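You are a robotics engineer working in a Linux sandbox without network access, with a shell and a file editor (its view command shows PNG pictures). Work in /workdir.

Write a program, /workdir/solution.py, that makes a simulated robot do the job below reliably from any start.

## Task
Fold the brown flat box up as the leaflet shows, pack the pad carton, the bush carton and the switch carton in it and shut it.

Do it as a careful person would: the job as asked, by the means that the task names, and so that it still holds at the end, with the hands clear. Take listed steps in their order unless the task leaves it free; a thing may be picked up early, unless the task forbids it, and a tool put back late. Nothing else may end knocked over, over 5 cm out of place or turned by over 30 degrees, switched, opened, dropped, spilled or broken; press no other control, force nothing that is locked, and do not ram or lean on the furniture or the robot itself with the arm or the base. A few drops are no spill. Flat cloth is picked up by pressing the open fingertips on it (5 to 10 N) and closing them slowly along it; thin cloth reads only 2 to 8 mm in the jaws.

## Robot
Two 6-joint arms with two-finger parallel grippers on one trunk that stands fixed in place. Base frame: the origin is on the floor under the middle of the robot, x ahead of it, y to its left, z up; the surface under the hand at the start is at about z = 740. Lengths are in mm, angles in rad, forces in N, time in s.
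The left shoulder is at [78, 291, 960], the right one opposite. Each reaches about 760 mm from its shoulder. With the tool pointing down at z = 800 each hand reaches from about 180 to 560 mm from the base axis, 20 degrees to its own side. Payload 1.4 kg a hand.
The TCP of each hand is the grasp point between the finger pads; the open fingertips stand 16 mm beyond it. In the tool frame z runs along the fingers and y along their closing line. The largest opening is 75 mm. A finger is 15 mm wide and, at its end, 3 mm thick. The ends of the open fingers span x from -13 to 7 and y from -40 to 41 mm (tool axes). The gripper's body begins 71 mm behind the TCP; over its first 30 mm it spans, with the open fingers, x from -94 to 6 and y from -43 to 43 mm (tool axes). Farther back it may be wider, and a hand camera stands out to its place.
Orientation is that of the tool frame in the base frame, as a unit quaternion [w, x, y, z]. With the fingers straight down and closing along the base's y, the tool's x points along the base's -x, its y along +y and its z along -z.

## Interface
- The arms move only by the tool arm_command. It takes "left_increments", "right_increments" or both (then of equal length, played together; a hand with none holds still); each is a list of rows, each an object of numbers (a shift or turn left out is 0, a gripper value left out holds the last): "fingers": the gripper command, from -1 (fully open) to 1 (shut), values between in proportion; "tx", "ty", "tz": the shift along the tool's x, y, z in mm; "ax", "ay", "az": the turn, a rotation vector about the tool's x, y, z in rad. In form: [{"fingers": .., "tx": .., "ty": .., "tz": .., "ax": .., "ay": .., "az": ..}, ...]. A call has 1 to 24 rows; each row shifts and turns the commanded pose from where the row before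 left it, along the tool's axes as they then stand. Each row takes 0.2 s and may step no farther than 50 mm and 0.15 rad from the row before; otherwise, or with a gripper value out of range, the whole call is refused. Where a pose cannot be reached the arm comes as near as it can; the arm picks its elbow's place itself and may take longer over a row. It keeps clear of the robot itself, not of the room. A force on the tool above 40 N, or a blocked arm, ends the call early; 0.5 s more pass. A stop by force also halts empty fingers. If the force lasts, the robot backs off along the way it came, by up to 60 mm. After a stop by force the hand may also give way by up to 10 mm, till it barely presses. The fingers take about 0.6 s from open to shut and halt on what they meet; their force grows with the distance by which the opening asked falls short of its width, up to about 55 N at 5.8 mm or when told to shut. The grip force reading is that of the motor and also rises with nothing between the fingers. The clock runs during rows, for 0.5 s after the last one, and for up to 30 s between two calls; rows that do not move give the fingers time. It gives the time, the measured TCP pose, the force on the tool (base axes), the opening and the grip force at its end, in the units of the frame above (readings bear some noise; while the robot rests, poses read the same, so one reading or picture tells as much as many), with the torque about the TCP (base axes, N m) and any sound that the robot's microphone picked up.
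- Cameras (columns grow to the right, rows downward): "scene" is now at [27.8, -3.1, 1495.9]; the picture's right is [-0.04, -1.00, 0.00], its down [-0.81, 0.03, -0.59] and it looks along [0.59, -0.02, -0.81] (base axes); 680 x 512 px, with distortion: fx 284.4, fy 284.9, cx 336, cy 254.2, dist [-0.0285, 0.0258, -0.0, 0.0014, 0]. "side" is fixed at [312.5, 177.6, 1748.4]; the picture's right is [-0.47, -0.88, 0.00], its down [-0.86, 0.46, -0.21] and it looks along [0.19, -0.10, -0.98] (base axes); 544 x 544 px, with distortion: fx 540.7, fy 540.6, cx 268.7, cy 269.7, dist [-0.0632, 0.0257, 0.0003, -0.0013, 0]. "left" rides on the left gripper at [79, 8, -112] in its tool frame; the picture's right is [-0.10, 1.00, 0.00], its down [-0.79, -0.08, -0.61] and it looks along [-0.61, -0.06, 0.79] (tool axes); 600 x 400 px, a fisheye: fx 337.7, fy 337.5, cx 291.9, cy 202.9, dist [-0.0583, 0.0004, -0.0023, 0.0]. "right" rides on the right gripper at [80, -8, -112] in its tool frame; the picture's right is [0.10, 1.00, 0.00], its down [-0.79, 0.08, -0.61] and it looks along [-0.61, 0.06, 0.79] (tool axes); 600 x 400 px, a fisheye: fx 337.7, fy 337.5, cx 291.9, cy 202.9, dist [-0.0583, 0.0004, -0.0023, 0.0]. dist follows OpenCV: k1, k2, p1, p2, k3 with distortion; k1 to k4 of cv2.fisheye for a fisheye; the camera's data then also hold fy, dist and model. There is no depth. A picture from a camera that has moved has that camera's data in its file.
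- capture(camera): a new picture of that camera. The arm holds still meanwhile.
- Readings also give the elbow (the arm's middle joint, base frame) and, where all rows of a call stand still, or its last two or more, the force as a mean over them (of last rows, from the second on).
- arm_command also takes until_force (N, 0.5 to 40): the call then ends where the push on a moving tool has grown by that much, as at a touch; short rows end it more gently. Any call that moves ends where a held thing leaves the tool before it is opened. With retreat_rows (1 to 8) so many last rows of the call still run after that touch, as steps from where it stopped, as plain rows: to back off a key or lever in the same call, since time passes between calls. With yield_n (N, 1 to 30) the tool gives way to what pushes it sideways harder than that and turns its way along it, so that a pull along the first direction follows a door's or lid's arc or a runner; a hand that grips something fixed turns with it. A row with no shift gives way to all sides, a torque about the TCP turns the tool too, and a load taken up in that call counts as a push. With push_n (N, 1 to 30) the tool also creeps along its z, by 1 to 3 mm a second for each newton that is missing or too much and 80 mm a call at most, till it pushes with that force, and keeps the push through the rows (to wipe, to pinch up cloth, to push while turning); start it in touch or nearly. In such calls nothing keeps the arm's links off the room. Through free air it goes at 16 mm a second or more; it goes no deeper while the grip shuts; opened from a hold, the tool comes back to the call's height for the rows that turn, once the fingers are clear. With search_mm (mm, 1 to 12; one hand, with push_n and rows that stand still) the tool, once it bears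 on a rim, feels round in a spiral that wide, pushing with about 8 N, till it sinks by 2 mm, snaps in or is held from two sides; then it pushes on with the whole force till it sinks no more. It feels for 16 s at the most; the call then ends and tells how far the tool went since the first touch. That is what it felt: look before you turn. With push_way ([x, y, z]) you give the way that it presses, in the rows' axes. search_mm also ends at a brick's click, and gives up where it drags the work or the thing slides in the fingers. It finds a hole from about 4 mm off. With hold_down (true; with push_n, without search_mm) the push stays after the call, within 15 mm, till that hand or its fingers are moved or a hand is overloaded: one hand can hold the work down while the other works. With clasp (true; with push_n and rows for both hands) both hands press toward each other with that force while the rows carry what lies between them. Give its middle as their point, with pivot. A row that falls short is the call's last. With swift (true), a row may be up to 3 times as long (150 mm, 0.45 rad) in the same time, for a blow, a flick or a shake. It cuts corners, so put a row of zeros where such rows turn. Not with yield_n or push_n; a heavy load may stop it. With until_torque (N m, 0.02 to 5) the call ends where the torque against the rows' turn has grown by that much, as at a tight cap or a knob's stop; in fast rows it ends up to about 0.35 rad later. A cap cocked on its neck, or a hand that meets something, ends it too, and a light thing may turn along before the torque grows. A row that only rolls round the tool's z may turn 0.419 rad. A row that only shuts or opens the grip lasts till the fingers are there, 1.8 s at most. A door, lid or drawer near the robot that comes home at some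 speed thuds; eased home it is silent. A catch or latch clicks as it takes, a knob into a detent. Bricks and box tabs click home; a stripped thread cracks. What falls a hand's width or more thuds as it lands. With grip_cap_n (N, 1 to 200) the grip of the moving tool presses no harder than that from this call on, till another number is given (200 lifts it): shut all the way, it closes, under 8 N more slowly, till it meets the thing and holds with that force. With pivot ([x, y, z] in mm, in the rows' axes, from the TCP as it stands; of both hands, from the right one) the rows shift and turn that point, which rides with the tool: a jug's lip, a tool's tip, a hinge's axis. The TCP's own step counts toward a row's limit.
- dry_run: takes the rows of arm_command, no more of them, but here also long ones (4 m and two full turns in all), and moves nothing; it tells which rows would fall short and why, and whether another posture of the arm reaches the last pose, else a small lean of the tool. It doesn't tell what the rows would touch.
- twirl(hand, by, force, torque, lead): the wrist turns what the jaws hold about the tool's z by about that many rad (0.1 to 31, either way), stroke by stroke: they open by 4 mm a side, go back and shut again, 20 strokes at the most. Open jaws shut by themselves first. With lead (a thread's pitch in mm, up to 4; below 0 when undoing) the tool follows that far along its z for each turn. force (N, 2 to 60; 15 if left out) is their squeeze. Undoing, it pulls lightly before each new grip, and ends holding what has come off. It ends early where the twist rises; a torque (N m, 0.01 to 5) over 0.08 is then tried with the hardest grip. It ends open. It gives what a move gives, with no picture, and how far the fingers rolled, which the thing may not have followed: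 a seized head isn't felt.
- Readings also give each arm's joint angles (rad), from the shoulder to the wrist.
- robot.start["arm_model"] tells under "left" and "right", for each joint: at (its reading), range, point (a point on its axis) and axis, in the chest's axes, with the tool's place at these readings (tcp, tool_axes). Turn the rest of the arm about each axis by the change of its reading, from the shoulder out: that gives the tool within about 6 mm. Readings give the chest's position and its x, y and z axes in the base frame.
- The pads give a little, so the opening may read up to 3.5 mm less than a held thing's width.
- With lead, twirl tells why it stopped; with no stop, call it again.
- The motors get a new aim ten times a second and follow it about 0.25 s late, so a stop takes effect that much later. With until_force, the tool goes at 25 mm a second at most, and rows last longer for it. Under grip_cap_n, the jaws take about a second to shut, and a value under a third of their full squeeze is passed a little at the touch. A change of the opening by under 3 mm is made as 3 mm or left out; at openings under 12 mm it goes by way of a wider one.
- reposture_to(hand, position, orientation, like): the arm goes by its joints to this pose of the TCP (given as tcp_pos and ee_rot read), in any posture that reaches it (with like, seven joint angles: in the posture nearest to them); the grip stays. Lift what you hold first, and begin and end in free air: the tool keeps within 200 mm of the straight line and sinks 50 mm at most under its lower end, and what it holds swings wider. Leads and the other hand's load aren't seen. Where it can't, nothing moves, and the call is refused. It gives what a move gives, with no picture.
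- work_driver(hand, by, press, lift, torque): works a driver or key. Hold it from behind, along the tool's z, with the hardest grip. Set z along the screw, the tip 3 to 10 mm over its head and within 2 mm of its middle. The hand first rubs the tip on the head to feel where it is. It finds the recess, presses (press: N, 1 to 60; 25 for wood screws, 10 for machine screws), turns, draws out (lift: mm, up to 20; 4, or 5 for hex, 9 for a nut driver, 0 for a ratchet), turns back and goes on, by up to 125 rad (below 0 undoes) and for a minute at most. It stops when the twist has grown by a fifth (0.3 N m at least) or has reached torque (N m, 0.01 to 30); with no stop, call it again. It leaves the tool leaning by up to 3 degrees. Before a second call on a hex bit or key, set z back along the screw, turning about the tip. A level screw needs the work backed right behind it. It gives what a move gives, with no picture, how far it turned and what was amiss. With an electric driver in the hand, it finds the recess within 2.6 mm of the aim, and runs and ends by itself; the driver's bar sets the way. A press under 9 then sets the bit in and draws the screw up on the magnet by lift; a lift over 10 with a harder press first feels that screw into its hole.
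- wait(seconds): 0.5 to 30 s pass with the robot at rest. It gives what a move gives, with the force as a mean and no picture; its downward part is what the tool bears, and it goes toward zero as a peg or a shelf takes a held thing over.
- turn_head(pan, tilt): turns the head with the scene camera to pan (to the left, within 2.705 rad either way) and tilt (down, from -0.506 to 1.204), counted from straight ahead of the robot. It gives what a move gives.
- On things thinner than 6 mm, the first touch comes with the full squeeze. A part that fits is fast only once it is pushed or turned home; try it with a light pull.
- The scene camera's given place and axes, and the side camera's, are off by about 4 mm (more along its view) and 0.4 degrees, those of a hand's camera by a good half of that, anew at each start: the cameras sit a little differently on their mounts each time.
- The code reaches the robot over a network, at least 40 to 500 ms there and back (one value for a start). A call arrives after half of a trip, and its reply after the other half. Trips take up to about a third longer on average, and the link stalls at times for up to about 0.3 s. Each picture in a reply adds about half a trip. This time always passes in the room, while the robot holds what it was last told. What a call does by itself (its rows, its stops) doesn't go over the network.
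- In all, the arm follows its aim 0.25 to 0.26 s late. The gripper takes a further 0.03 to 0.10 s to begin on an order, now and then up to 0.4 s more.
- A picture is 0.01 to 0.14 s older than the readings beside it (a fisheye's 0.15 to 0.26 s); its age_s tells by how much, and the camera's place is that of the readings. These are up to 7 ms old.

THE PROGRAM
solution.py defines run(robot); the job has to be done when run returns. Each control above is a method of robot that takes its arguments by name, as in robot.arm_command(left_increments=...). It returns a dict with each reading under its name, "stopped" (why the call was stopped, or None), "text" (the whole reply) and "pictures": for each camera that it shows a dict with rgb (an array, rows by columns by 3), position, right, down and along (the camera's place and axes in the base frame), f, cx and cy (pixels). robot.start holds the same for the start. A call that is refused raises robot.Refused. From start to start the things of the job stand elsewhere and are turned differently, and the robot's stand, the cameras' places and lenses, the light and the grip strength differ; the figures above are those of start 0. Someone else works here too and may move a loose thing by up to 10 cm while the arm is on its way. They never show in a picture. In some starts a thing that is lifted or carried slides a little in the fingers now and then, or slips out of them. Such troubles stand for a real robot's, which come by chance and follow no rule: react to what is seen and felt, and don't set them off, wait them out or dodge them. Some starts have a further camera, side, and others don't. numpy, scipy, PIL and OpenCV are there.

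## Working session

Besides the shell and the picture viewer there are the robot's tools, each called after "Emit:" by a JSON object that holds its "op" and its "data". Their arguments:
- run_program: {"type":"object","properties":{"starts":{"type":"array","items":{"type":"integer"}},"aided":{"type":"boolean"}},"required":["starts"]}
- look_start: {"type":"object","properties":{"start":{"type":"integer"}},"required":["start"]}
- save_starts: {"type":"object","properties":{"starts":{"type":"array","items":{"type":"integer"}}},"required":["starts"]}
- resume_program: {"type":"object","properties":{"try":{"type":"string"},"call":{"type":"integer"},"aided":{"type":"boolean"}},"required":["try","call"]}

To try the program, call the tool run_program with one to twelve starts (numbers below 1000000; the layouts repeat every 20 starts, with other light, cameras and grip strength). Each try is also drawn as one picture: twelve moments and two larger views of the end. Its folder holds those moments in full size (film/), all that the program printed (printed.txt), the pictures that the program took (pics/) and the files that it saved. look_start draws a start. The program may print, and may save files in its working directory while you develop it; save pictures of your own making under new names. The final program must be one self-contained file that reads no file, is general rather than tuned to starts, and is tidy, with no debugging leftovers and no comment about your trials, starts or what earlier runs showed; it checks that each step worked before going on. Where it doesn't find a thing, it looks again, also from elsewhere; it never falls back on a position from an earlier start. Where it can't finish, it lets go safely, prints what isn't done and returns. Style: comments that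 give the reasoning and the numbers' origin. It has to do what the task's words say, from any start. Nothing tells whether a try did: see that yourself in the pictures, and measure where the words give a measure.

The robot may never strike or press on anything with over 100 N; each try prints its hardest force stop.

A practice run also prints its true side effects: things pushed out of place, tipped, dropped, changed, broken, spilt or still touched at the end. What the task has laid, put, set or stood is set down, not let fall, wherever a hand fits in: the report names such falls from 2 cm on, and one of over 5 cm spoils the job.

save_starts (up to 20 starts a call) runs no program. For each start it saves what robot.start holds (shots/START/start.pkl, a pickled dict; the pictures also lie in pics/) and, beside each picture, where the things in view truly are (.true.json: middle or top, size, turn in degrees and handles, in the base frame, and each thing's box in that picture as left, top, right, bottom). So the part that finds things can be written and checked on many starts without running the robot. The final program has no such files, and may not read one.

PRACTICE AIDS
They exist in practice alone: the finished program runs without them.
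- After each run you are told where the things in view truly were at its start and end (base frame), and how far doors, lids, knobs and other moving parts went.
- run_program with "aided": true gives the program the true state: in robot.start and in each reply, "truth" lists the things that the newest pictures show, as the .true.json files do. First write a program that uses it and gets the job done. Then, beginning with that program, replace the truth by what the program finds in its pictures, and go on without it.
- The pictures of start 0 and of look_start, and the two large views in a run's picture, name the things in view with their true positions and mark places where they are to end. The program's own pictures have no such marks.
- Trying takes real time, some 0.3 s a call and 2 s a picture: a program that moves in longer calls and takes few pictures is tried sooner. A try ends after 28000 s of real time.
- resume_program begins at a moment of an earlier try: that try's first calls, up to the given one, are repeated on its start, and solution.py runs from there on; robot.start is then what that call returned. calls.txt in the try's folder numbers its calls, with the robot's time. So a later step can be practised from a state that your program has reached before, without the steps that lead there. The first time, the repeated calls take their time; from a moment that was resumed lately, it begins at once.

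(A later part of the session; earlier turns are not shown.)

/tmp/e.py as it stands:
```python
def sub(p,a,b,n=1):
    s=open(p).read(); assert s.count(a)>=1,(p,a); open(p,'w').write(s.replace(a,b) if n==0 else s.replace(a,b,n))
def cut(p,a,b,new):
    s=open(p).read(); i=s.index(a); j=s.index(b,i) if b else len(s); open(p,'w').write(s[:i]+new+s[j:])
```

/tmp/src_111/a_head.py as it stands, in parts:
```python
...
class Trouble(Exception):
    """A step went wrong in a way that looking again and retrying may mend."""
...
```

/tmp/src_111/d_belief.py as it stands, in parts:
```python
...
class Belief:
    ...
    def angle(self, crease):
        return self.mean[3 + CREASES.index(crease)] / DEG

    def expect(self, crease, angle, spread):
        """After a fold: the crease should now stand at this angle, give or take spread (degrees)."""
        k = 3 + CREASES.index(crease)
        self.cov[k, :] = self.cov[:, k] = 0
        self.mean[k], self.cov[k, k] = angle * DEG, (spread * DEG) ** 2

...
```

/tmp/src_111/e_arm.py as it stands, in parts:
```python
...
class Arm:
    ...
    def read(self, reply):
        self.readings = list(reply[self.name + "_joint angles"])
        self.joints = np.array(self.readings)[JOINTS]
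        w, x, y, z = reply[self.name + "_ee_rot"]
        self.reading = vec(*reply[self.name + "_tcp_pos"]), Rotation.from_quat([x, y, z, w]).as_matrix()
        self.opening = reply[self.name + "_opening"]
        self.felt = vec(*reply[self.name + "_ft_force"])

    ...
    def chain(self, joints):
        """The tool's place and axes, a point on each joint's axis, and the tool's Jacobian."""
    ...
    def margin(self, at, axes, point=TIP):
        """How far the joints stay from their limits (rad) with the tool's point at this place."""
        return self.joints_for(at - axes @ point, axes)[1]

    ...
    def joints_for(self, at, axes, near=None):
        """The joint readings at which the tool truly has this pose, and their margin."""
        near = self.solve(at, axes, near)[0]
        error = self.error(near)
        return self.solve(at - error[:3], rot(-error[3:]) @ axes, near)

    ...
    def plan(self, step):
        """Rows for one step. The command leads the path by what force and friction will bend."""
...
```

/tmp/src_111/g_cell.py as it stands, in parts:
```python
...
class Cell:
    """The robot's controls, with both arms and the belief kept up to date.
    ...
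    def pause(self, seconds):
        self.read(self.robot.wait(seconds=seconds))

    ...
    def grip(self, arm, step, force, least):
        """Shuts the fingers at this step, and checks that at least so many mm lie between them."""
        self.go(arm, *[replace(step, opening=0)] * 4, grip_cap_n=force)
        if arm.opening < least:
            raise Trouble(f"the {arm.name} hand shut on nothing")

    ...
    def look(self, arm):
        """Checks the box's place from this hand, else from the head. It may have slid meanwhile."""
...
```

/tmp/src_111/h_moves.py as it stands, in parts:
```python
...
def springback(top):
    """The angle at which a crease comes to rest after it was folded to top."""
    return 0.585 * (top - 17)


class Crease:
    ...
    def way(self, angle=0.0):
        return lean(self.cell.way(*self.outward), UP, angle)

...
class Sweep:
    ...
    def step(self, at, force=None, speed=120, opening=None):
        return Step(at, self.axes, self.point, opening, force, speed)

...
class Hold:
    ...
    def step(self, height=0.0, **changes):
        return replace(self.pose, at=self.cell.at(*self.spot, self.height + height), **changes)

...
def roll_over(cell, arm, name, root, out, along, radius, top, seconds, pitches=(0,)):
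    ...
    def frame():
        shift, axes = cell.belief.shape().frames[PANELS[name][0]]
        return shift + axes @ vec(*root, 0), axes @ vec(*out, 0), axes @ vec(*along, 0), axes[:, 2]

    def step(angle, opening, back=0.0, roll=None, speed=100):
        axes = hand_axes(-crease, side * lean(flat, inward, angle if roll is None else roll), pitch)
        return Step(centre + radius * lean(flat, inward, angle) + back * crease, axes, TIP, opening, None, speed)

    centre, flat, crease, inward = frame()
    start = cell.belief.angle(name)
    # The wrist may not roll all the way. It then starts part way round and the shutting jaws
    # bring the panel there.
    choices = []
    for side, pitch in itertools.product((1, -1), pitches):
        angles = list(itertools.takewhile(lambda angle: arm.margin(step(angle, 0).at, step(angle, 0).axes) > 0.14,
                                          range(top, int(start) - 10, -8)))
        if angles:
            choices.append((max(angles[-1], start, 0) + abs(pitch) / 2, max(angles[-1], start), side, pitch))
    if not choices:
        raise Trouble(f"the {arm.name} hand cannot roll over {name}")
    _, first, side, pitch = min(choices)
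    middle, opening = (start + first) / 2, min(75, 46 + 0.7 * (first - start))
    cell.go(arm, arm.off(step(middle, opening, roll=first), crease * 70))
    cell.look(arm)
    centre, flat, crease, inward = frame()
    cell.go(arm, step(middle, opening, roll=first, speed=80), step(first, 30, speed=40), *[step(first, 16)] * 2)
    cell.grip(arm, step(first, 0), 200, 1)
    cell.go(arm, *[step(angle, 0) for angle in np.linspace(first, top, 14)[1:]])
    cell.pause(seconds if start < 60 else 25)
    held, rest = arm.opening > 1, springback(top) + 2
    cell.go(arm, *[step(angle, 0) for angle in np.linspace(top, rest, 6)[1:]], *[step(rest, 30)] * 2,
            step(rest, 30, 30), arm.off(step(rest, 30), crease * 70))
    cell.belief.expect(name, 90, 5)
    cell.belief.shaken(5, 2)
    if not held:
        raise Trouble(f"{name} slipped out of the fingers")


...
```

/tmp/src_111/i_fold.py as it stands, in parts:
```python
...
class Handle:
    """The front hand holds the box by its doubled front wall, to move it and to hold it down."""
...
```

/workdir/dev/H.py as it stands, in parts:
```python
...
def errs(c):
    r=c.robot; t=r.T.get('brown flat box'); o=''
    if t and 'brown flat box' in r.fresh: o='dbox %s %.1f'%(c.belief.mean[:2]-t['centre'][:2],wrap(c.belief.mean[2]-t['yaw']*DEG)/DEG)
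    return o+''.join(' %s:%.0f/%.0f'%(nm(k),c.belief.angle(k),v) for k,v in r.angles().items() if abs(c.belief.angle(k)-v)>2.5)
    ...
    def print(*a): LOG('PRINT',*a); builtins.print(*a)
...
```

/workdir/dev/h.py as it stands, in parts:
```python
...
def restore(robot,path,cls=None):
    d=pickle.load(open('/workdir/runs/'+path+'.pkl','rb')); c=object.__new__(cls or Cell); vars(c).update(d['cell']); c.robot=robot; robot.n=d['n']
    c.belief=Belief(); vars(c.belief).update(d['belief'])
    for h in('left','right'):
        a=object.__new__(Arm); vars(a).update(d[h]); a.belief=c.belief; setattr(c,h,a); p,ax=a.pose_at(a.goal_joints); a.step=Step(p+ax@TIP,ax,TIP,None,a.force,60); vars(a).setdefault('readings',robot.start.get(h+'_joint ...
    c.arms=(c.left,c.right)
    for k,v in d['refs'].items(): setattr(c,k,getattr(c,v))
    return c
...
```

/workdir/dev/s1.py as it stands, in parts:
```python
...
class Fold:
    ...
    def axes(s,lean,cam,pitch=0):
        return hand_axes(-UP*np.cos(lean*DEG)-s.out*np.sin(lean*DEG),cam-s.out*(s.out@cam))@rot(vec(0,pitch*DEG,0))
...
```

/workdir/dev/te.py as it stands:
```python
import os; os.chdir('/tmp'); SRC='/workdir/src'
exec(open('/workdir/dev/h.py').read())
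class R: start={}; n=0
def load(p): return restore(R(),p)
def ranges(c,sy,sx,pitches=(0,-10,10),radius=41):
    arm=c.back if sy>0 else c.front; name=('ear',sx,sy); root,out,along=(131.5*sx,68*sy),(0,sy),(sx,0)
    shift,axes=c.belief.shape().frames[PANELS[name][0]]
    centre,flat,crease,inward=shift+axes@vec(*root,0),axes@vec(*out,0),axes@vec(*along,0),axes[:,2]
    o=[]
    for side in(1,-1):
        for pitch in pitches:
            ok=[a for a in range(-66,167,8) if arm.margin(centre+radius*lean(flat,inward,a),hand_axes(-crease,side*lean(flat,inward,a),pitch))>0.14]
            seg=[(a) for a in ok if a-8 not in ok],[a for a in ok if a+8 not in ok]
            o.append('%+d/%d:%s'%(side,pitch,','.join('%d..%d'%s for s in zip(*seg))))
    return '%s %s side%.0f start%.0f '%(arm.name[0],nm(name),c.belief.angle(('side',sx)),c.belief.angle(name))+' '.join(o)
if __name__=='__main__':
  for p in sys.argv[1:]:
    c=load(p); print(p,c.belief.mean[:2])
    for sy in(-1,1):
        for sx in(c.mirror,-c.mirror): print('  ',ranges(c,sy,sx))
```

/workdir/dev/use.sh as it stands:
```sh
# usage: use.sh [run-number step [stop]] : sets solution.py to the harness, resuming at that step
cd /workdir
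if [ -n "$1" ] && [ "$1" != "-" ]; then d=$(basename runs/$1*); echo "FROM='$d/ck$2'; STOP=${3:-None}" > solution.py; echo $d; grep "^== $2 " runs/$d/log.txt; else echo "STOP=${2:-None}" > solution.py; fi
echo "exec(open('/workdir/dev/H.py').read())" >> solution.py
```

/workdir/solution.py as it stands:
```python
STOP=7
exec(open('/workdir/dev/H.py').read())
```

```bash
cd /workdir; for d in runs/106_start* runs/103_start6 runs/102_start13; do echo -n "${d:5} "; awk '/^== 4 /,/^== 5 /' $d/log.txt | grep "^lift:14\|^overfold_side:6[04]" | grep -o " L[0-9]*" | tr -d '\n'; echo; done; grep -h -B1 "blocked" runs/089_start*/log.txt runs/09[12]_start8/log.txt runs/0[56]*_start13/log.txt| grep -v "PRINT\|^--" | cut -c1-150 | head -40
```

```text
106_start21  L46 L35 L34 L34 L33 L74 L61 L59 L71 L79 L39 L35 L35 L50 L63 L75 L87 L96 L104
106_start22  L45 L34 L34 L34 L33 L32 L73 L60 L70 L77 L77 L40 L37 L36 L49 L62 L74 L85 L95
106_start25  L48 L35 L34 L34 L33 L75 L60 L58 L72 L82 L37 L34 L35 L57 L68 L80 L91 L101 L111
106_start27  L47 L32 L31 L74 L60 L58 L70 L79 L42 L39 L39 L52 L66 L78 L87 L96
106_start28  L46 L34 L34 L33 L32 L32 L75 L63 L60 L72 L82 L37 L36 L37 L58 L70 L83 L94 L104 L114
106_start31  L46 L34 L34 L34 L33 L32 L73 L63 L61 L70 L79 L79 L38 L33 L33 L53 L62 L74 L83 L92
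106_start33  L47 L33 L33 L32 L32 L31 L74 L60 L71 L79 L80 L39 L36 L37 L51 L65 L77 L89 L98 L106
106_start35  L45 L35 L34 L34 L33 L72 L60 L58 L71 L79 L40 L36 L37 L51 L64 L76 L88 L96 L105
106_start36  L45 L35 L34 L34 L33 L73 L60 L58 L70 L79 L38 L35 L35 L50 L62 L75 L85 L95 L104
106_start37  L47 L35 L34 L34 L33 L33 L74 L59 L58 L70 L78 L42 L36 L36 L52 L65 L77 L87 L96
106_start38  L49 L34 L33 L76 L60 L71 L78 L79 L41 L36 L35 L54 L68 L81 L93 L103
106_start39  L45 L34 L33 L33 L74 L60 L58 L69 L76 L42 L34 L34 L49 L63 L75 L84 L93
103_start6 
102_start13 
lift:142 f e[-2,-7,-2] o51 F[5,-2,-4] #152 s+=4
   ! 153 stopped in row 1 (left hand): the arm was blocked (hand on something outside); the commanded pose is now the measured one
lift:142 f e[2,-8,-2] o50 F[0,-1,0] #153 box [456, 28, 741] -180.0 t0 s+=1
lift:138 f e[-2,-6,-2] o51 F[10,0,-2] #180 
   ! 181 stopped in row 1 (left hand): the arm was blocked (hand on something outside); the commanded pose is now the measured one
lift:142 f e[2,-7,-7] o50 F[0,0,0] #181 box [461, 29, 741] -180.0 t0 
lift:142 f e[0,-6,-4] o51 F[-8,1,-4] #143 
   ! 144 stopped in row 1 (right hand): the arm was blocked (hand on something outside); the commanded pose is now the measured one
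lift:142 f e[-6,-9,-2] o50 F[-1,0,0] #144 box [395, -31, 742] -1.0 t0 s-=-0
lift:142 f e[-1,-7,-4] o51 F[9,-1,-3] #137 s+=7
   ! 138 stopped in row 1 (left hand): the arm was blocked (hand on something outside); the commanded pose is now the measured one
lift:142 f e[2,-8,-3] o50 F[1,1,1] #138 box [388, 31, 741] 180.0 t0 s+=0
lift:142 f e[-1,-9,-4] o50 F[4,-3,-3] #129 
   ! 130 stopped in row 1 (left hand): the arm was blocked (hand on something outside); the commanded pose is now the measured one
lift:142 f e[3,-6,-2] o50 F[0,0,0] #130 box [410, 31, 741] -178.0 t0 
lift:138 f e[-1,-6,-2] o51 F[11,-2,0] #162 box [414, 32, 741] -178.0 t0 
   ! 163 stopped in row 1 (left hand): the arm was blocked (hand on something outside); the commanded pose is now the measured one
lift:142 f e[2,-10,-4] o50 F[0,0,0] #163 box [416, 34, 741] -178.0 t0 
   ! 45 stopped in row 1 (left hand): the arm was blocked (hand on something outside); the commanded pose is now the measured one
stop 0.5 24.5 stopped in row 1 (left hand): the arm was blocked  
  at     dp 174.2 [-142.   53.  -87.] da 0.541 dq [ -5 170 103 263 -59  33] F 9
   ! 56 stopped in row 1 (left hand): the arm was blocked (hand on something outside); the commanded pose is now the measured one
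stop 2.5 21.5 stopped in row 1 (left hand): the arm was blocked  
   fit p109 98 dbox [-0.9  0.3] -0.1 s-:98/95
   ! 123 stopped in row 1 (left hand): the arm was blocked (hand on something outside); the commanded pose is now the measured one
   ! 144 stopped in row 1 (left hand): the arm was blocked (hand on something outside); the commanded pose is now the measured one
   ! 155 stopped in row 1 (left hand): the arm was blocked (hand on something outside); the commanded pose is now the measured one
   fit p158 77 dbox [-2.1  1. ] 0.2 s-:98/95
   ! 163 stopped in row 1 (left hand): the arm was blocked (hand on something outside); the commanded pose is now the measured one
   t 156 is 148 r 31 x [ 1.5  3.4 -0.1] err [2.6 4.1 0.6] #166 e-+=-28 e--=-28
   ! 167 stopped in row 1 (left hand): the arm was blocked (hand on something outside); the commanded pose is now the measured one
    raise Trouble(reply["stopped"] or "out of reach")
<run_path>.Trouble: stopped in row 1 (left hand): the arm was blocked (hand on something outside); the commanded pose is now the measured one
   t 144 is 136 r 32 x [1.6 3.5 1.1] err [7.9 4.6 3.3] F [-3. -8. -1.] #77 
   ! 78 stopped in row 1 (left hand): the arm was blocked (hand on something outside); the commanded pose is now the measured one
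    raise Trouble(reply["stopped"] or "out of reach")
<run_path>.Trouble: stopped in row 1 (left hand): the arm was blocked (hand on something outside); the commanded pose is now the measured one
```

```bash
cd /workdir; cat src/k_shut.py; python - <<'E'
exec(open('/tmp/e.py').read())
cut('src/h_moves.py','''    centre, flat, crease, inward = frame()
    start = cell.belief.angle(name)''','''    middle, opening = (start + first)''','''    def reaches(angle):
        return arm.margin(step(angle, 0).at, step(angle, 0).axes) > 0.14

    centre, flat, crease, inward = frame()
    start = cell.belief.angle(name)
    # The wrist may not roll all the way. It can start part way round, as the shutting jaws bring
    # the panel there from 55 degrees off, or end up to 12 degrees short and hold for longer.
    choices = []
    for side, pitch, short in itertools.product((1, -1), pitches, (0, 4, 8, 12)):
        angles = list(itertools.takewhile(reaches, range(top - short, int(start) - 10, -8)))
        if angles and angles[-1] < start + 55:
            cost = max(angles[-1], start, 0) + abs(pitch) / 2 + 3 * short
            choices.append((cost, max(angles[-1], start), angles[0], side, pitch))
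    if not choices:
        raise Trouble(f"the {arm.name} hand cannot roll over {name}")
    _, first, last, side, pitch = min(choices)
''')
sub('src/h_moves.py','''np.linspace(first, top, 14)[1:]])
    cell.pause(seconds if start < 60 else 25)
    held, rest = arm.opening > 1, springback(top) + 2
    cell.go(arm, *[step(angle, 0) for angle in np.linspace(top, rest, 6)[1:]]''','''np.linspace(first, last, 14)[1:]])
    cell.pause(seconds + top - last if start < 60 else 25)
    held, rest = arm.opening > 1, springback(last) + 2
    cell.go(arm, *[step(angle, 0) for angle in np.linspace(last, rest, 6)[1:]]''')
E
```

```text
# ---------------------------------------------------------------- shutting the lid

class Shutting(Lid):
    """The two hands' poses while the lid is shut.

    The back wall springs outward. Unless it stands square while the wings go in, they catch on its
    ears. So one finger of the back hand holds it there while the other one leads the lid.
    """

    SPAN = 68.0  # between those two fingertips

    def __init__(self, cell):
        super().__init__(cell)
        self.height, self.push = 38.0, 0.6

    def on_lid(self, back, lid, push=0.0, gap=0.0):
        """The back hand's inner fingertip on the lid. The outer one stays 16 mm off the bench."""
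        axes, normal = self.hand(60), self.way(lid + 90)
        at = self.along(back, lid, 46) - (CARD + gap) * normal
        opening = np.clip((at[2] - TABLE - 16) / np.sin(60 * DEG), 0, self.SPAN)
        return Step(at, axes, self.fingertip(axes, opening, False), opening, push * normal, 100)

    def on_both(self, lid, push=0.0, inward=0.0):
        """Its outer fingertip on the back wall, and the hand slanted till the inner one meets the lid."""
        outer, normal = self.at(self.height, 90) + self.way(), self.way(lid + 90)
        depth = (self.along(90, lid, 0) - outer) @ normal - CARD
        axes = self.hand(180 - lid - np.arcsin(depth / self.SPAN) / DEG)
        return Step(outer, axes, self.fingertip(axes, self.SPAN), self.SPAN,
                    push * normal - inward * self.way(), 60)

    def feel_wall(self):
        """The outer fingertip tells where the box has slid to. It stays as high as it has landed."""
        arm = self.cell.back
        lag = arm.where(arm.step.point) - arm.step.at
        self.cell.belief.mean[:2] += self.way()[:2] * np.clip(lag @ self.way(), -10, 10)
        self.height = np.clip(self.height + lag[2], 28, 48)

    def fence(self, y, z, slant, force=0.0):
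        """The front hand's shut fingers, which keep the light box from sliding away."""
        return Step(self.cell.at(0, y, z), self.hand(-slant), TIP, 0, force * self.way(), 80)

    def on_end(self, lid, flap, push=0.0, inward=0.0, gap=0.0, fork=None, speed=60):
        """The front hand's upper fingertip on the lid's end and its lower one on the flap.

        fork gives the hand's slant and opening instead, where the lower finger is to stay off.
        """
        normal = self.way(lid + 90)
        upper = self.along(89, lid, 111) - (CARD / 2 + gap) * normal
        span = upper - (self.along(89, lid) + 25 * self.way(lid + flap) - CARD / 2 * self.way(lid + flap + 90))
        slant, opening = fork or (np.arctan2(span[2], span @ self.way()) / DEG, np.linalg.norm(span))
        axes = self.hand(-slant)
        return Step(upper, axes, self.fingertip(axes, opening), opening, push * normal + inward * self.way(), speed)

    def both(self, back, front):
        self.cell.move({self.cell.back: [back], self.cell.front: [front]})

    def lead_end(self, lid, flap, inward, fork=None):
        """Brings the lid to an angle, pressing as hard as that takes. Gives the mm that it lags."""
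        arm, normal = self.cell.front, self.way(lid + 90)
        for _ in range(4):
            step = self.on_end(lid, flap, self.push, inward, fork=fork, speed=40)
            self.both(self.on_both(138, 0, inward + 0.5), step)
            lag = (step.at - arm.where(step.point)) @ normal
            if -4 < lag < 2.5:
                break
            self.push = np.clip(self.push + 0.7 * lag / arm.give(normal, step.point), 0, 4)
        return lag


def swing_lid(cell, lid):
    """The back hand brings the lid over to about 155 degrees, while the front hand is its fence."""
    start = lid.angles()[:2]
    rows = [row for row in ((*start, 0), (44, 72, 0.6), (60, 92, 0.9), (74, 108, 1.2)) if start[1] <= row[1] < 110]

    def first(out, up):
        step = lid.on_lid(*rows[0], gap=22) if rows else lid.on_both(126)
        return replace(step, at=step.at + lid.plane(out + 25 * (not rows), up), speed=150)

    lid.both(replace(first(130, 100), axes=lid.hand(35), speed=FAST), replace(lid.fence(-110, 100, 30), speed=FAST))
    cell.look(cell.front)
    lid.both(first(70, 20), lid.fence(-95, 70, 30))
    lid.both(first(0, 0), lid.fence(-76, 25, 38))
    for row in rows:
        lid.both(lid.on_lid(*row), lid.fence(-75, 25, 38, row[-1]))
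    # Arm and wrist give a little, which leaves the lid 4 degrees behind these angles.
    for angle, push in ((126, 0.7), (126, 0.7), (137, 1.2), (148, 1.5), (155, 1.7), (159, 1.7)):
        lid.both(lid.on_both(angle, push, 2), lid.fence(-75, 25, 38, 2.7))
        lid.feel_wall()
    # From here on the wings hook the back wall. A push straight down no longer moves the box.
    lid.both(lid.on_both(159, 1.7, -0.2), lid.fence(-76, 25, 38))


def tuck_flap(cell, lid):
    """At 158 degrees the flap's edge is just above the front wall. It is bent in behind it and led down."""
    cell.go(cell.front, lid.fence(-90, 30, 38), replace(lid.fence(-125, 110, 25), speed=150),
            lid.on_end(150, 70, gap=25, fork=(20, 60), speed=150), lid.on_end(156, 70, fork=(20, 60)))
    lid.lead_end(158, 72, 0, (20, 50))
    lid.lead_end(158, 85, 1.5)
    for flap in (106, 116):
        lid.lead_end(158, flap, 3.5)
        lid.lead_end(162, flap, 3.5)
        # Caught on the wall's top, the flap stops the lid at 162 degrees, 8 mm short of this.
        if lid.lead_end(166, flap - 3, 3.5) < 5:
            return
        lid.push = 0.6
    raise Trouble("the flap does not go in behind the front wall")


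def shut_lid(cell):
    if is_shut(cell):
        return
    front, back, lid = cell.front, cell.back, Shutting(cell)
    put_box_back(cell)
    cell.park()
    cell.survey()
    swing_lid(cell, lid)
    tuck_flap(cell, lid)
    # Pressed harder, the lid goes down as fast as the lower finger makes way.
    lid.both(lid.on_both(138, 0, 3), lid.on_end(167, 100, 3, 3))
    lid.both(lid.on_both(138, 0, 2), lid.on_end(170, 90, 3, 1.5, fork=(15, 36)))
    lid.push = 2.5
    if lid.lead_end(175, 90, 0, (0, 50)) > 10:
        raise Trouble("the lid does not go down")
    cell.go(front, *[lid.on_end(180, 90, push, fork=(0, 50), speed=30) for push in (4, 10)])
    cell.pause(5)
    cell.go(back, lid.on_both(138), back.off(lid.on_both(138), lid.plane(50, 90)))
    cell.go(front, *[lid.on_end(180, 90, gap=gap, fork=(0, 50), speed=speed)
                     for gap, speed in ((0, 30), (10, 10), (130, 100))])
    lid.expect(88, 178, 266)


def is_shut(cell):
    back, lid = Lid(cell).angles()[:2]
    return back > 80 and lid > 173


def check_shut(cell):
    cell.inspect(COVER)
    if not is_shut(cell):
        raise Trouble(f"the lid stands {180 - Lid(cell).angles()[1]:.0f} degrees open")
```

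```bash
cd /workdir; cat > dev/mc.py <<'E'
# kinematic Monte Carlo: every step from real checkpoints with the box placed anywhere within tolerance
exec(open('/workdir/dev/te.py').read().split("if __name__")[0])
import collections,traceback
from multiprocessing import Pool
class Rob:
    start={}; n=0; Refused=KeyError
def site():
    f=sys._getframe(2)
    while f.f_code.co_name in('go','move','mv','each','both','grip','park','<lambda>','to','squeeze','press','lead_end'): f=f.f_back
    return '%s:%d'%(f.f_code.co_name,f.f_lineno)
def mv(c,paths,tries=0,**k):
    s=site()
    for arm,steps in paths.items():
        for st in steps:
            pt=TIP if st.point is None else st.point
            j,m=arm.joints_for(st.at-st.axes@pt,st.axes); w=int(np.argmin(np.minimum(j-arm.limits[:,0],arm.limits[:,1]-j)))
            key=s+' '+'fb'[arm is c.back]; 
            if m<M.get(key,(9,))[0]: M[key]=(m,w)
            arm.plan(st)
            if st.opening is not None: arm.opening=max(st.opening,13)
        arm.joints=arm.goal_joints+FLEX*arm.lead; arm.reading=arm.chain(arm.joints)[:2]
Cell.move=mv
for n in('pause','restart','look','survey','inspect','picture'): setattr(Cell,n,lambda *a,**k:None)
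Cell.sees_box=lambda *a:True
def jitter(c,s,t):
    a=rng.uniform(0,7); c.belief.mean[:3]+=np.r_[np.cos(a),np.sin(a),0]*s*rng.uniform(.5,1)+vec(0,0,rng.uniform(-t,t)*DEG)
def bring(c,goal): c.belief.mean[:3]=goal; jitter(c,11,3)
_carry=Handle.carry
def carry(h,goal): _carry(h,goal); jitter(h.cell,6,2.5)
Handle.carry=carry
def touch_bench(c,arm,step,o): c.go(arm,step)
def one(a):
    global M,rng
    d,i,seed=a; rng=np.random.default_rng(seed); M={}
    c=restore(Rob(),'%s/ck%d'%(d,i)); vars(c).setdefault('retaken',set())
    for cr in CREASES:
        if c.belief.angle(cr) and abs(c.belief.angle(cr))>8: c.belief.expect(cr,c.belief.angle(cr)+rng.uniform(-4,4)*(i!=15 and i<9 or cr in('back','lid','flap')),3)
    if i>=9: jitter(c,15,5)
    what,work,check=list(job(c))[i]; err=None
    try: work()
    except Trouble as t: err='%s %s: %s'%(d,what,t)
    except Exception: err=traceback.format_exc()[-300:]
    return M,err
if __name__=='__main__':
    dirs=[os.path.basename(d) for d in glob.glob('/workdir/runs/'+sys.argv[1]+'_start*')]; steps=eval(sys.argv[2]); N=int(sys.argv[3])
    jobs=[(d,i,1000*k+i+37*n) for n,d in enumerate(dirs) for i in steps for k in range(N)]
    A=collections.defaultdict(list); errs=[]
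    with Pool(int(os.environ.get('P',4))) as p:
        for M,e in p.imap_unordered(one,jobs):
            for k,v in M.items(): A[k].append(v)
            if e: errs.append(e)
    for k,v in sorted(A.items(),key=lambda kv:min(kv[1])):
        m=np.array([x[0] for x in v])
        if m.min()<0.11: print('%-28s n%4d min %.2f p5 %.2f med %.2f joint %d'%(k,len(m),m.min(),np.percentile(m,5),np.median(m),min(v)[1]))
    print(len(errs),'errors of',len(jobs)); print('\n'.join(errs[:14]))
E
nproc; export OMP_NUM_THREADS=1 OPENBLAS_NUM_THREADS=1; time python dev/mc.py 106 "[4,5,6,7,8,9,10,11,15]" 4
```

```text
2
roll_over:208 b              n 144 min 0.11 p5 0.15 med 0.19 joint 5
0 errors of 432

real	5m3.568s
user	9m59.972s
sys	0m0.346s
```

```bash
cd /workdir; python - <<'E'
exec(open('/tmp/e.py').read())
p='src/h_moves.py'
sub(p,'''    # The wrist may not roll all the way. It can start part way round, as the shutting jaws bring
    # the panel there from 55 degrees off, or end up to 12 degrees short and hold for longer.
''','''    # The wrist may not roll all the way. It can start part way round, as the outer finger leads the
    # panel there from 75 degrees off, or end up to 12 degrees short and hold for longer.
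''')
sub(p,'angles[-1] < start + 55','angles[-1] < start + 75')
cut(p,'''    middle, opening = (start + first)''','''    cell.grip(arm, step(first, 0), 200, 1)''','''    opening = min(75, 46 + 0.7 * (first - start))
    cell.go(arm, arm.off(step(start, opening, roll=first), crease * 70))
    cell.look(arm)
    centre, flat, crease, inward = frame()
    cell.go(arm, step(start, opening, roll=first, speed=80), *[step(start, 36, roll=first)] * 2,
            *[step(angle, 30, roll=first, speed=40) for angle in np.linspace(start, first, 3)[1:]],
            *[step(first, 16)] * 2)
''')
E
sed -n '/^def roll_over/,/^def drag_spots/p' src/h_moves.py; grep -n -A3 '"ear"' src/c_box.py | head -20
sh dev/use.sh 112_start1006 5 9; cat >> solution.py <<'E'
_ov=overfold_side
def overfold_side(c,s,start,top): _ov(c,s,start,160)
E
```

```text
def roll_over(cell, arm, name, root, out, along, radius, top, seconds, pitches=(0,)):
    """Takes an ear or a wing between the fingers and folds it to top by rolling the hand.

    root is the point of the crease that the fingertips are level with, out the way from there into
    the flat panel and along the way on along the crease, toward the hand.
    """
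    def frame():
        shift, axes = cell.belief.shape().frames[PANELS[name][0]]
        return shift + axes @ vec(*root, 0), axes @ vec(*out, 0), axes @ vec(*along, 0), axes[:, 2]

    def step(angle, opening, back=0.0, roll=None, speed=100):
        axes = hand_axes(-crease, side * lean(flat, inward, angle if roll is None else roll), pitch)
        return Step(centre + radius * lean(flat, inward, angle) + back * crease, axes, TIP, opening, None, speed)

    def reaches(angle):
        return arm.margin(step(angle, 0).at, step(angle, 0).axes) > 0.14

    centre, flat, crease, inward = frame()
    start = cell.belief.angle(name)
    # The wrist may not roll all the way. It can start part way round, as the outer finger leads the
    # panel there from 75 degrees off, or end up to 12 degrees short and hold for longer.
    choices = []
    for side, pitch, short in itertools.product((1, -1), pitches, (0, 4, 8, 12)):
        angles = list(itertools.takewhile(reaches, range(top - short, int(start) - 10, -8)))
        if angles and angles[-1] < start + 75:
            cost = max(angles[-1], start, 0) + abs(pitch) / 2 + 3 * short
            choices.append((cost, max(angles[-1], start), angles[0], side, pitch))
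    if not choices:
        raise Trouble(f"the {arm.name} hand cannot roll over {name}")
    _, first, last, side, pitch = min(choices)
    opening = min(75, 46 + 0.7 * (first - start))
    cell.go(arm, arm.off(step(start, opening, roll=first), crease * 70))
    cell.look(arm)
    centre, flat, crease, inward = frame()
    cell.go(arm, step(start, opening, roll=first, speed=80), *[step(start, 36, roll=first)] * 2,
            *[step(angle, 30, roll=first, speed=40) for angle in np.linspace(start, first, 3)[1:]],
            *[step(first, 16)] * 2)
    cell.grip(arm, step(first, 0), 200, 1)
    cell.go(arm, *[step(angle, 0) for angle in np.linspace(first, last, 14)[1:]])
    cell.pause(seconds + top - last if start < 60 else 25)
    held, rest = arm.opening > 1, springback(last) + 2
    cell.go(arm, *[step(angle, 0) for angle in np.linspace(last, rest, 6)[1:]], *[step(rest, 30)] * 2,
            step(rest, 30, 30), arm.off(step(rest, 30), crease * 70))
    cell.belief.expect(name, 90, 5)
    cell.belief.shaken(5, 2)
    if not held:
        raise Trouble(f"{name} slipped out of the fingers")


def drag_spots(cell, goal):
29:            panels["ear", sx, sy] = (("side", sx), (0, 68 * sy), (sy, 0), ear * (sx, sy))
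30-    return panels
31-
32-
--
52:    return np.r_[-56 if creases[0][0] == "ear" else -8:70:6, 70:112:2][:, None]
53-
54-
55-def lineage(name):
112_start1006
== 5 fold up the near side call 186 t 339.7 real 448
```

Emit:
{"op": "resume_program", "data": {"try": "112_start1006", "call": 186, "aided": true}}

```text
start 1006: the program ran to its end; ended at 922 s after 267 calls; force stops 0; side effects: none; picture: runs/113_start1006/film.png
truly, at the start (base frame, mm): brown flat box middle [304.0, -101.0, 741.0], turned 169.0 degrees; pad carton middle [392.0, 236.0, 748.0], turned -143.0 degrees; brown flat box inside top [304.0, -103.0, 743.0], turned 169.0 degrees; bush carton middle [342.0, -546.0, 750.0], turned 17.0 degrees; switch carton middle [469.0, -445.0, 751.0], turned 177.0 degrees; brown flat box front wall middle [323.0, -6.0, 741.0], turned to -0.0 degrees (shut 90.0, open 0.0); brown flat box wall top middle [329.0, 22.0, 741.0], turned to -0.0 degrees (shut 90.0, open 0.0); brown flat box left lid wing middle [380.0, -313.0, 741.0], turned to 0.0 degrees (shut 90.0, open 0.0); brown flat box inner wall middle [334.0, 50.0, 741.0], turned to -0.0 degrees (shut 90.0, open 0.0); brown flat box lid middle [267.0, -287.0, 741.0], turned to -0.0 degrees (shut 90.0, open 0.0); brown flat box right front ear middle [198.0, 19.0, 741.0], turned to -0.0 degrees (shut 90.0, open 0.0); brown flat box lid flap middle [250.0, -373.0, 741.0], turned to 0.0 degrees (shut 90.0, open 0.0); brown flat box left back ear middle [410.0, -221.0, 741.0], turned to 0.0 degrees (shut 90.0, open 0.0); brown flat box right side middle [179.0, -76.0, 741.0], turned to 0.0 degrees (shut 90.0, open 0.0); brown flat box back wall middle [285.0, -197.0, 741.0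], turned to -0.0 degrees (shut 90.0, open 0.0); brown flat box left front ear middle [448.0, -31.0, 741.0], turned to -0.0 degrees (shut 90.0, open 0.0)
truly, at the end (base frame, mm): brown flat box middle [367.0, -4.0, 741.0], turned 177.0 degrees; pad carton middle [387.0, 291.0, 748.0], turned -142.0 degrees; brown flat box inside top [367.0, -5.0, 743.0], turned 177.0 degrees; bush carton middle [342.0, -546.0, 750.0], turned 17.0 degrees; switch carton middle [469.0, -445.0, 751.0], turned 177.0 degrees; brown flat box lid flap middle [352.0, -280.0, 742.0], turned to -0.0 degrees (shut 90.0, open 0.0); brown flat box lid middle [357.0, -193.0, 742.0], turned to -0.3 degrees (shut 90.0, open 0.0); brown flat box right lid wing middle [241.0, -189.0, 742.0], turned to 0.1 degrees (shut 90.0, open 0.0); brown flat box left lid wing middle [473.0, -202.0, 742.0], turned to 0.2 degrees (shut 90.0, open 0.0); brown flat box back wall middle [362.0, -101.0, 742.0], turned to 0.2 degrees (shut 90.0, open 0.0); brown flat box wall top middle [371.0, 65.0, 793.0], turned to 82.5 degrees (shut 90.0, open 0.0); brown flat box right front ear middle [300.0, 69.0, 766.0], turned to 89.6 degrees (shut 90.0, open 0.0); brown flat box right back ear middle [291.0, -67.0, 766.0], turned to 90.7 degrees (shut 90.0, open 0.0); brown flat box front wall middle [371.0, 68.0, 767.0], turned to 89.5 degrees (shut 90.0, open 0.0); brown flat box inner wall middle [371.0, 61.0, 768.0], turned to 96.7 degrees (shut 90.0, open 0.0); brown flat box left back ear middle [436.0, -76.0, 767.0], turned to 89.1 degrees (shut 90.0, open 0.0)
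truly, parts that move: brown flat box front wall turns from 90 (shut) to 0 (open) degrees: -0 at the start, -13.8 to 90.6 on the way, 89.5 at the end; brown flat box wall top turns from 90 (shut) to 0 (open) degrees: -0 at the start, -0.3 to 98.3 on the way, 82.5 at the end; brown flat box left lid wing turns from 90 (shut) to 0 (open) degrees: 0 at the start, 0 to 0.3 on the way, 0.2 at the end; brown flat box inner wall turns from 90 (shut) to 0 (open) degrees: -0 at the start, -0 to 109.6 on the way, 96.7 at the end; brown flat box lid turns from 90 (shut) to 0 (open) degrees: -0 at the start, -0.3 to 2.1 on the way, -0.3 at the end; brown flat box right front ear turns from 90 (shut) to 0 (open) degrees: -0 at the start, -63.2 to 166.1 on the way, 89.6 at the end; brown flat box lid flap turns from 90 (shut) to 0 (open) degrees: 0 at the start, -0.1 to 0.1 on the way, -0 at the end; brown flat box left back ear turns from 90 (shut) to 0 (open) degrees: 0 at the start, -76 to 159.3 on the way, 89.1 at the end
fold in the back ears: ('ear', -1, 1) stands at 83 degrees
```

```bash
cd /workdir; L=runs/113_start1006/log.txt; grep "^roll_over\|scan\|^==\|PRINT\|overfold_side:68" $L | cut -c1-150
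```

```text
== 5 fold up the near side call 186 t 0 real 0
overfold_side:68 f e[0,-2,-1] o50 L5 F[0,-1,-2] #263 box [400, 37, 741] 176.0 t0 s+=93 e++=-34 e+-=-34
   scan {'s+': (90, 92.9)}
   scan {'e++': (-32, -34.1)}
   scan {'e+-': (-32, -34.1)}
== 6 fold in the front ears call 274 t 491.4 real 241
roll_over:208 f e[-1,-1,-2] o75 L5 F[0,-2,1] #288 
roll_over:211 f e[4,-2,-2] o15 L3 F[2,1,0] #291 e+-=5
roll_over:214 f e[0,-1,-2] o2 L0 F[1,0,0] #292 box [377, 7, 742] 179.0 t0 e+-=15
roll_over:215 f e[-4,-3,0] o2 L4 F[-3,3,1] #294 box [382, 8, 743] 178.0 t1 front=-2 e+-=166
roll_over:218 f e[0,-2,-2] o30 L6 F[0,0,-2] #296 box [382, 8, 742] 178.0 t0 e+-=92
roll_over:208 f e[-1,0,-5] o46 L8 F[-2,2,0] #297 
roll_over:211 f e[0,-1,-1] o16 L6 F[1,-1,-1] #300 
roll_over:214 f e[-1,0,-1] o2 L7 F[1,0,1] #301 front=0 e--=-44
roll_over:215 f e[29,-11,-1] o3 L30 F[0,-3,5] #303 box [367, 10, 742] -178.0 t1 back=-3 lid=2 s-=93 e--=144
roll_over:218 f e[2,-1,0] o30 L6 F[0,-1,-1] #305 box [367, 10, 742] -178.0 t0 back=-0 lid=0 s-=86 e--=85
   scan {'e+-': (96, 92.3)}
   scan {'e--': (86, 85.2)}
== 7 fold in the back ears call 316 t 612.4 real 436
roll_over:208 b e[0,2,-2] o73 L4 F[-1,1,1] #332 
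roll_over:211 b e[5,3,-2] o16 L6 F[1,1,1] #335 e++=-6
roll_over:214 b e[1,2,-1] o2 L2 F[0,-1,0] #336 box [371, 1, 742] 179.0 t0 e++=7 e+-=94
roll_over:215 b e[-10,4,0] o2 L12 F[-3,-3,1] #338 box [376, -1, 744] -179.0 t2 front=-8 top=2 inner=4 back=2 e++=159
roll_over:218 b e[1,4,-1] o30 L8 F[2,1,-1] #340 box [376, -1, 742] -179.0 t0 front=-0 top=-0 inner=0 back=-0 e++=91
roll_over:208 b e[2,1,-5] o47 L8 F[-1,-1,0] #341 
roll_over:211 b e[0,0,-3] o16 L5 F[-2,-1,-1] #344 e-+=-38
roll_over:214 b e[0,-1,-2] o2 L4 F[-3,-2,0] #345 box [375, -1, 743] -179.0 t1 front=-5 inner=2 s-=92 e-+=-43
roll_over:215 b e[29,12,0] o2 L31 F[-1,4,6] #347 box [359, 2, 741] 174.0 t0 front=-0 inner=0 e-+=149
roll_over:218 b e[2,0,-1] o30 L7 F[0,1,-1] #349 box [360, 2, 742] 174.0 t0 e-+=84
   scan {'e++': (90, 90.7)}
   scan {'e-+': (84, 84.0)}
PRINT fold in the back ears: ('ear', -1, 1) stands at 83 degrees
roll_over:208 b e[4,2,1] o46 L5 F[4,3,-2] #382 
roll_over:211 b e[1,2,0] o16 L6 F[0,1,1] #385 
roll_over:214 b e[1,2,0] o2 L6 F[0,0,3] #386 
roll_over:215 b e[4,1,0] o3 L6 F[-2,-2,3] #388 box [371, -3, 746] 179.0 t4 front=-14 top=3 inner=6 back=4 e-+=159
roll_over:218 b e[2,4,-2] o30 L10 F[1,0,-1] #390 box [368, -5, 742] 178.0 t0 front=0 top=-0 inner=0 back=-0 s-=91 e-+=89
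   scan {'e++': (90, 90.7)}
   scan {'e-+': (88, 89.2)}
== 8 roll the front wall over call 401 t 841.5 real 862
== 9 fold up the back call 453 t 921.1 real 995
```

```bash
cd /workdir; for d in runs/106_start{21,22,25,27,28,33,35,38}; do echo $d; awk '/^== 6 /,/^== 8 /' $d/log.txt | grep "^roll_over:210" | cut -c15-140; done; sed -n '/^== 6/,/^== 7/p' runs/113_start1006/log.txt | grep -B3 -A3 "#303" | cut -c1-200
```

```text
runs/106_start21
f e[0,-1,0] o2 L2 F[-1,2,0] #241 e+-=166
f e[4,-3,5] o2 L7 F[-4,2,4] #250 box [366, 6, 745] -180.0 t3 front=3 back=-11 lid=8 e--=159
b e[-1,1,-3] o2 L4 F[-2,-2,0] #273 e++=165
b e[21,82,6] o2 L1 F[-1,-1,0] #283 box [356, 5, 742] 176.0 t0 front=0 inner=-0 back=-0 e-+=22
b e[9,8,-1] o2 L10 F[-2,0,3] #324 box [352, -3, 745] 176.0 t2 front=-9 top=2 inner=4 back=2 e-+=155
runs/106_start22
f e[0,-3,0] o2 L3 F[-2,1,0] #238 e+-=166
f e[6,-2,2] o2 L7 F[1,-2,2] #247 box [368, 4, 741] 180.0 t0 back=-0 e--=157
b e[-11,6,4] o2 L14 F[-2,0,-1] #270 box [373, 5, 745] -179.0 t2 front=-7 top=2 inner=3 s+=89 e++=159
b e[5,2,1] o2 L7 F[-4,0,3] #279 front=0 e-+=156
runs/106_start25
f e[-1,2,-2] o2 L3 F[-2,3,0] #237 box [371, 4, 742] 180.0 t0 back=-2 s+=92 e+-=166
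f e[10,-4,3] o2 L11 F[-3,2,4] #246 box [365, 5, 745] -179.0 t2 front=2 back=-9 lid=7 e--=158
b e[-2,2,-1] o2 L5 F[-2,-2,0] #270 box [366, 5, 742] -178.0 t0 back=0 e++=165 e+-=94
b e[9,7,9] o2 L13 F[1,0,6] #279 box [359, 5, 743] 179.0 t2 e-+=163
runs/106_start27
f e[0,-1,0] o2 L1 F[-1,1,0] #226 box [362, 2, 743] -180.0 t1 e+-=166
f e[9,-4,3] o2 L10 F[2,-2,2] #235 box [358, 3, 742] -179.0 t1 e--=158
b e[-14,4,4] o2 L14 F[0,3,-1] #258 box [366, 7, 745] -176.0 t1 front=-7 top=2 inner=3 e++=158
b e[16,9,3] o2 L17 F[2,4,3] #267 box [357, 4, 741] -180.0 t0 e-+=155
runs/106_start28
f e[-2,-2,1] o2 L2 F[-2,1,1] #232 s+=89 e+-=166
f e[3,1,8] o2 L7 F[-1,3,2] #241 box [371, 5, 745] 180.0 t3 front=3 back=-10 lid=8 e--=164
b e[-12,3,1] o2 L13 F[-3,1,-1] #264 box [376, 7, 745] -179.0 t3 front=-10 top=2 inner=4 back=3 e++=157
b e[13,7,7] o2 L16 F[-1,0,5] #273 box [369, 5, 743] 178.0 t1 inner=2 e-+=161
runs/106_start33
f e[0,0,-1] o2 L2 F[-2,2,1] #213 e+-=166
f e[11,-6,2] o2 L13 F[-1,1,2] #222 box [360, 2, 744] -179.0 t2 front=2 back=-8 lid=6 e--=157
b e[-12,3,5] o2 L12 F[-1,2,-1] #246 box [368, 5, 746] -176.0 t0 front=-5 top=2 inner=3 e++=160
b e[14,5,6] o2 L18 F[-1,0,6] #255 box [357, 2, 742] -180.0 t0 e-+=162
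runs/106_start35
f e[0,0,-1] o2 L2 F[-2,5,0] #237 box [368, 3, 741] 180.0 t0 e+-=166
f e[7,-5,4] o2 L10 F[-1,1,4] #246 box [365, 3, 744] -180.0 t2 front=2 back=-9 lid=7 e--=158
b e[0,3,0] o2 L4 F[-2,-1,2] #269 box [365, 3, 742] -180.0 t1 e++=164
b e[18,14,2] o2 L23 F[2,3,5] #278 box [355, 0, 742] 176.0 t0 front=-1 inner=0 e-+=154
runs/106_start38
f e[-1,-1,-2] o2 L2 F[-2,0,2] #222 e+-=165
f e[9,-4,-2] o3 L11 F[-1,-1,2] #231 e--=151
b e[-14,3,0] o2 L16 F[-4,-1,-1] #254 box [382, 9, 745] -177.0 t2 front=-8 top=2 inner=4 back=2 e++=157
b e[11,4,-2] o3 L14 F[-2,0,2] #263 box [380, 10, 741] -177.0 t0 e-+=150
   fit p298 146 dbox [-2.6  4.3] 0.7 s-:98/95
roll_over:211 f e[0,-1,-1] o16 L6 F[1,-1,-1] #300 
roll_over:214 f e[-1,0,-1] o2 L7 F[1,0,1] #301 front=0 e--=-44
roll_over:215 f e[29,-11,-1] o3 L30 F[0,-3,5] #303 box [367, 10, 742] -178.0 t1 back=-3 lid=2 s-=93 e--=144
roll_over:218 f e[2,-1,0] o30 L6 F[0,-1,-1] #305 box [367, 10, 742] -178.0 t0 back=-0 lid=0 s-=86 e--=85
leave:99 b e[1,2,-1] o70 L6 F[-1,-1,-1] #306 box [368, 10, 742] -178.0 t0 
sights:189 f e[0,2,0] o30 L5 F[0,1,-1] b e[2,-1,-1] o70 L4 F[3,-1,-2] #307 
```

```bash
cd /workdir; cat dev/drop.py; sh dev/use.sh 106_start33 12 15; cat >> solution.py <<'E'
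DROPS={'bush':[(22,0,0,0)],'switch':[(30,-130,0,-20)]}
exec(open('/workdir/dev/drop.py').read())
E
```

```text
# drop hook: DROPS[name] = list of (dx,dy,dz,turn) from the slot, used in turn
_go=Cell.go
def _g(c,arm,*steps,**k):
    f=sys._getframe(1)
    if f.f_code.co_name=='carry' and len(steps)==5 and DROPS.get(f.f_back.f_locals['name']) and f.f_back.f_locals['height']>50:
        d=DROPS[f.f_back.f_locals['name']].pop(0); s=steps[3]
        s=replace(s,at=s.at+d[:3],axes=rot(UP*d[3]*DEG)@s.axes); _go(c,arm,*steps[:3],s); _go(c,arm,*[replace(s,opening=75)]*3); _go(c,arm,*[replace(s,opening=0)]*5); raise Trouble('x')
    return _go(c,arm,*steps,**k)
Cell.go=_g
106_start33
== 12 pack the pad carton call 426 t 863.1 real 1323
```

Emit:
{"op": "resume_program", "data": {"try": "106_start33", "call": 426, "aided": true}}

```text
start 33: the program ran to its end; ended at 1024 s after 78 calls; force stops 0; side effects: kit bush was dropped, not set down; bush carton was let fall 19 cm into its place; picture: runs/114_start33/film.png
truly, at the start (base frame, mm): brown flat box middle [374.0, 34.0, 741.0], turned 172.0 degrees; pad carton middle [377.0, 341.0, 748.0], turned -11.0 degrees; brown flat box inside top [374.0, 32.0, 743.0], turned 172.0 degrees; bush carton middle [601.0, -307.0, 750.0], turned 54.0 degrees; switch carton middle [410.0, -372.0, 751.0], turned -56.0 degrees; brown flat box lid middle [348.0, -153.0, 741.0], turned to -0.0 degrees (shut 90.0, open 0.0); brown flat box right lid wing middle [232.0, -140.0, 741.0], turned to 0.0 degrees (shut 90.0, open 0.0); brown flat box right front ear middle [262.0, 148.0, 741.0], turned to -0.0 degrees (shut 90.0, open 0.0); brown flat box front wall middle [388.0, 130.0, 741.0], turned to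 -0.0 degrees (shut 90.0, open 0.0); brown flat box wall top middle [392.0, 159.0, 741.0], turned to -0.0 degrees (shut 90.0, open 0.0); brown flat box right side middle [248.0, 52.0, 741.0], turned to 0.0 degrees (shut 90.0, open 0.0); brown flat box back wall middle [360.0, -62.0, 741.0], turned to -0.0 degrees (shut 90.0, open 0.0); brown flat box lid flap middle [335.0, -240.0, 741.0], turned to 0.0 degrees (shut 90.0, open 0.0); brown flat box right back ear middle [235.0, -44.0, 741.0], turned to 0.0 degrees (shut 90.0, open 0.0); brown flat box inner wall middle [396.0, 187.0, 741.0], turned to -0.0 degrees (shut 90.0, open 0.0); brown flat box left lid wing middle [462.0, -173.0, 741.0], turned to 0.0 degrees (shut 90.0, open 0.0)
truly, at the end (base frame, mm): brown flat box middle [362.0, -6.0, 741.0], turned 180.0 degrees; pad carton middle [363.0, -12.0, 751.0], turned -91.0 degrees; brown flat box inside top [362.0, -8.0, 743.0], turned 180.0 degrees; bush carton middle [422.0, -10.0, 753.0], turned 90.0 degrees; switch carton middle [303.0, -12.0, 754.0], turned 88.0 degrees; brown flat box lid flap middle [361.0, -243.0, 831.0], turned to 67.7 degrees (shut 90.0, open 0.0); brown flat box right lid wing middle [265.0, -180.0, 796.0], turned to 92.1 degrees (shut 90.0, open 0.0); brown flat box lid middle [361.0, -187.0, 778.0], turned to 23.4 degrees (shut 90.0, open 0.0); brown flat box left lid wing middle [457.0, -181.0, 796.0], turned to 92.3 degrees (shut 90.0, open 0.0); brown flat box back wall middle [362.0, -104.0, 744.0], turned to 5.3 degrees (shut 90.0, open 0.0); brown flat box wall top middle [363.0, 62.0, 793.0], turned to 84.9 degrees (shut 90.0, open 0.0); brown flat box right back ear middle [289.0, -72.0, 766.0], turned to 95.0 degrees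 (shut 90.0, open 0.0); brown flat box front wall middle [363.0, 65.0, 767.0], turned to 89.5 degrees (shut 90.0, open 0.0); brown flat box inner wall middle [363.0, 58.0, 768.0], turned to 94.3 degrees (shut 90.0, open 0.0); brown flat box left back ear middle [434.0, -75.0, 767.0], turned to 89.5 degrees (shut 90.0, open 0.0); brown flat box left front ear middle [434.0, 62.0, 767.0], turned to 89.6 degrees (shut 90.0, open 0.0)
truly, parts that move: brown flat box lid turns from 90 (shut) to 0 (open) degrees: -0 at the start, -0 to 25 on the way, 23.4 at the end; brown flat box right lid wing turns from 90 (shut) to 0 (open) degrees: 0 at the start, 0 to 92.1 on the way, 92.1 at the end; brown flat box right front ear turns from 90 (shut) to 0 (open) degrees: -0 at the start, -0 to 89.6 on the way, 89.6 at the end; brown flat box front wall turns from 90 (shut) to 0 (open) degrees: -0 at the start, -0 to 89.5 on the way, 89.5 at the end; brown flat box wall top turns from 90 (shut) to 0 (open) degrees: -0 at the start, -0 to 84.9 on the way, 84.9 at the end; brown flat box right side turns from 90 (shut) to 0 (open) degrees: 0 at the start, 0 to 91.5 on the way, 91.5 at the end; brown flat box back wall turns from 90 (shut) to 0 (open) degrees: -0 at the start, -0 to 19.5 on the way, 5.3 at the end; brown flat box lid flap turns from 90 (shut) to 0 (open) degrees: 0 at the start, 0 to 67.7 on the way, 67.7 at the end
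pack the bush carton: the bush carton slipped out of the fingers
pack the switch carton: the switch carton slipped out of the fingers
pack the switch carton: the switch carton does not lie in the box
```

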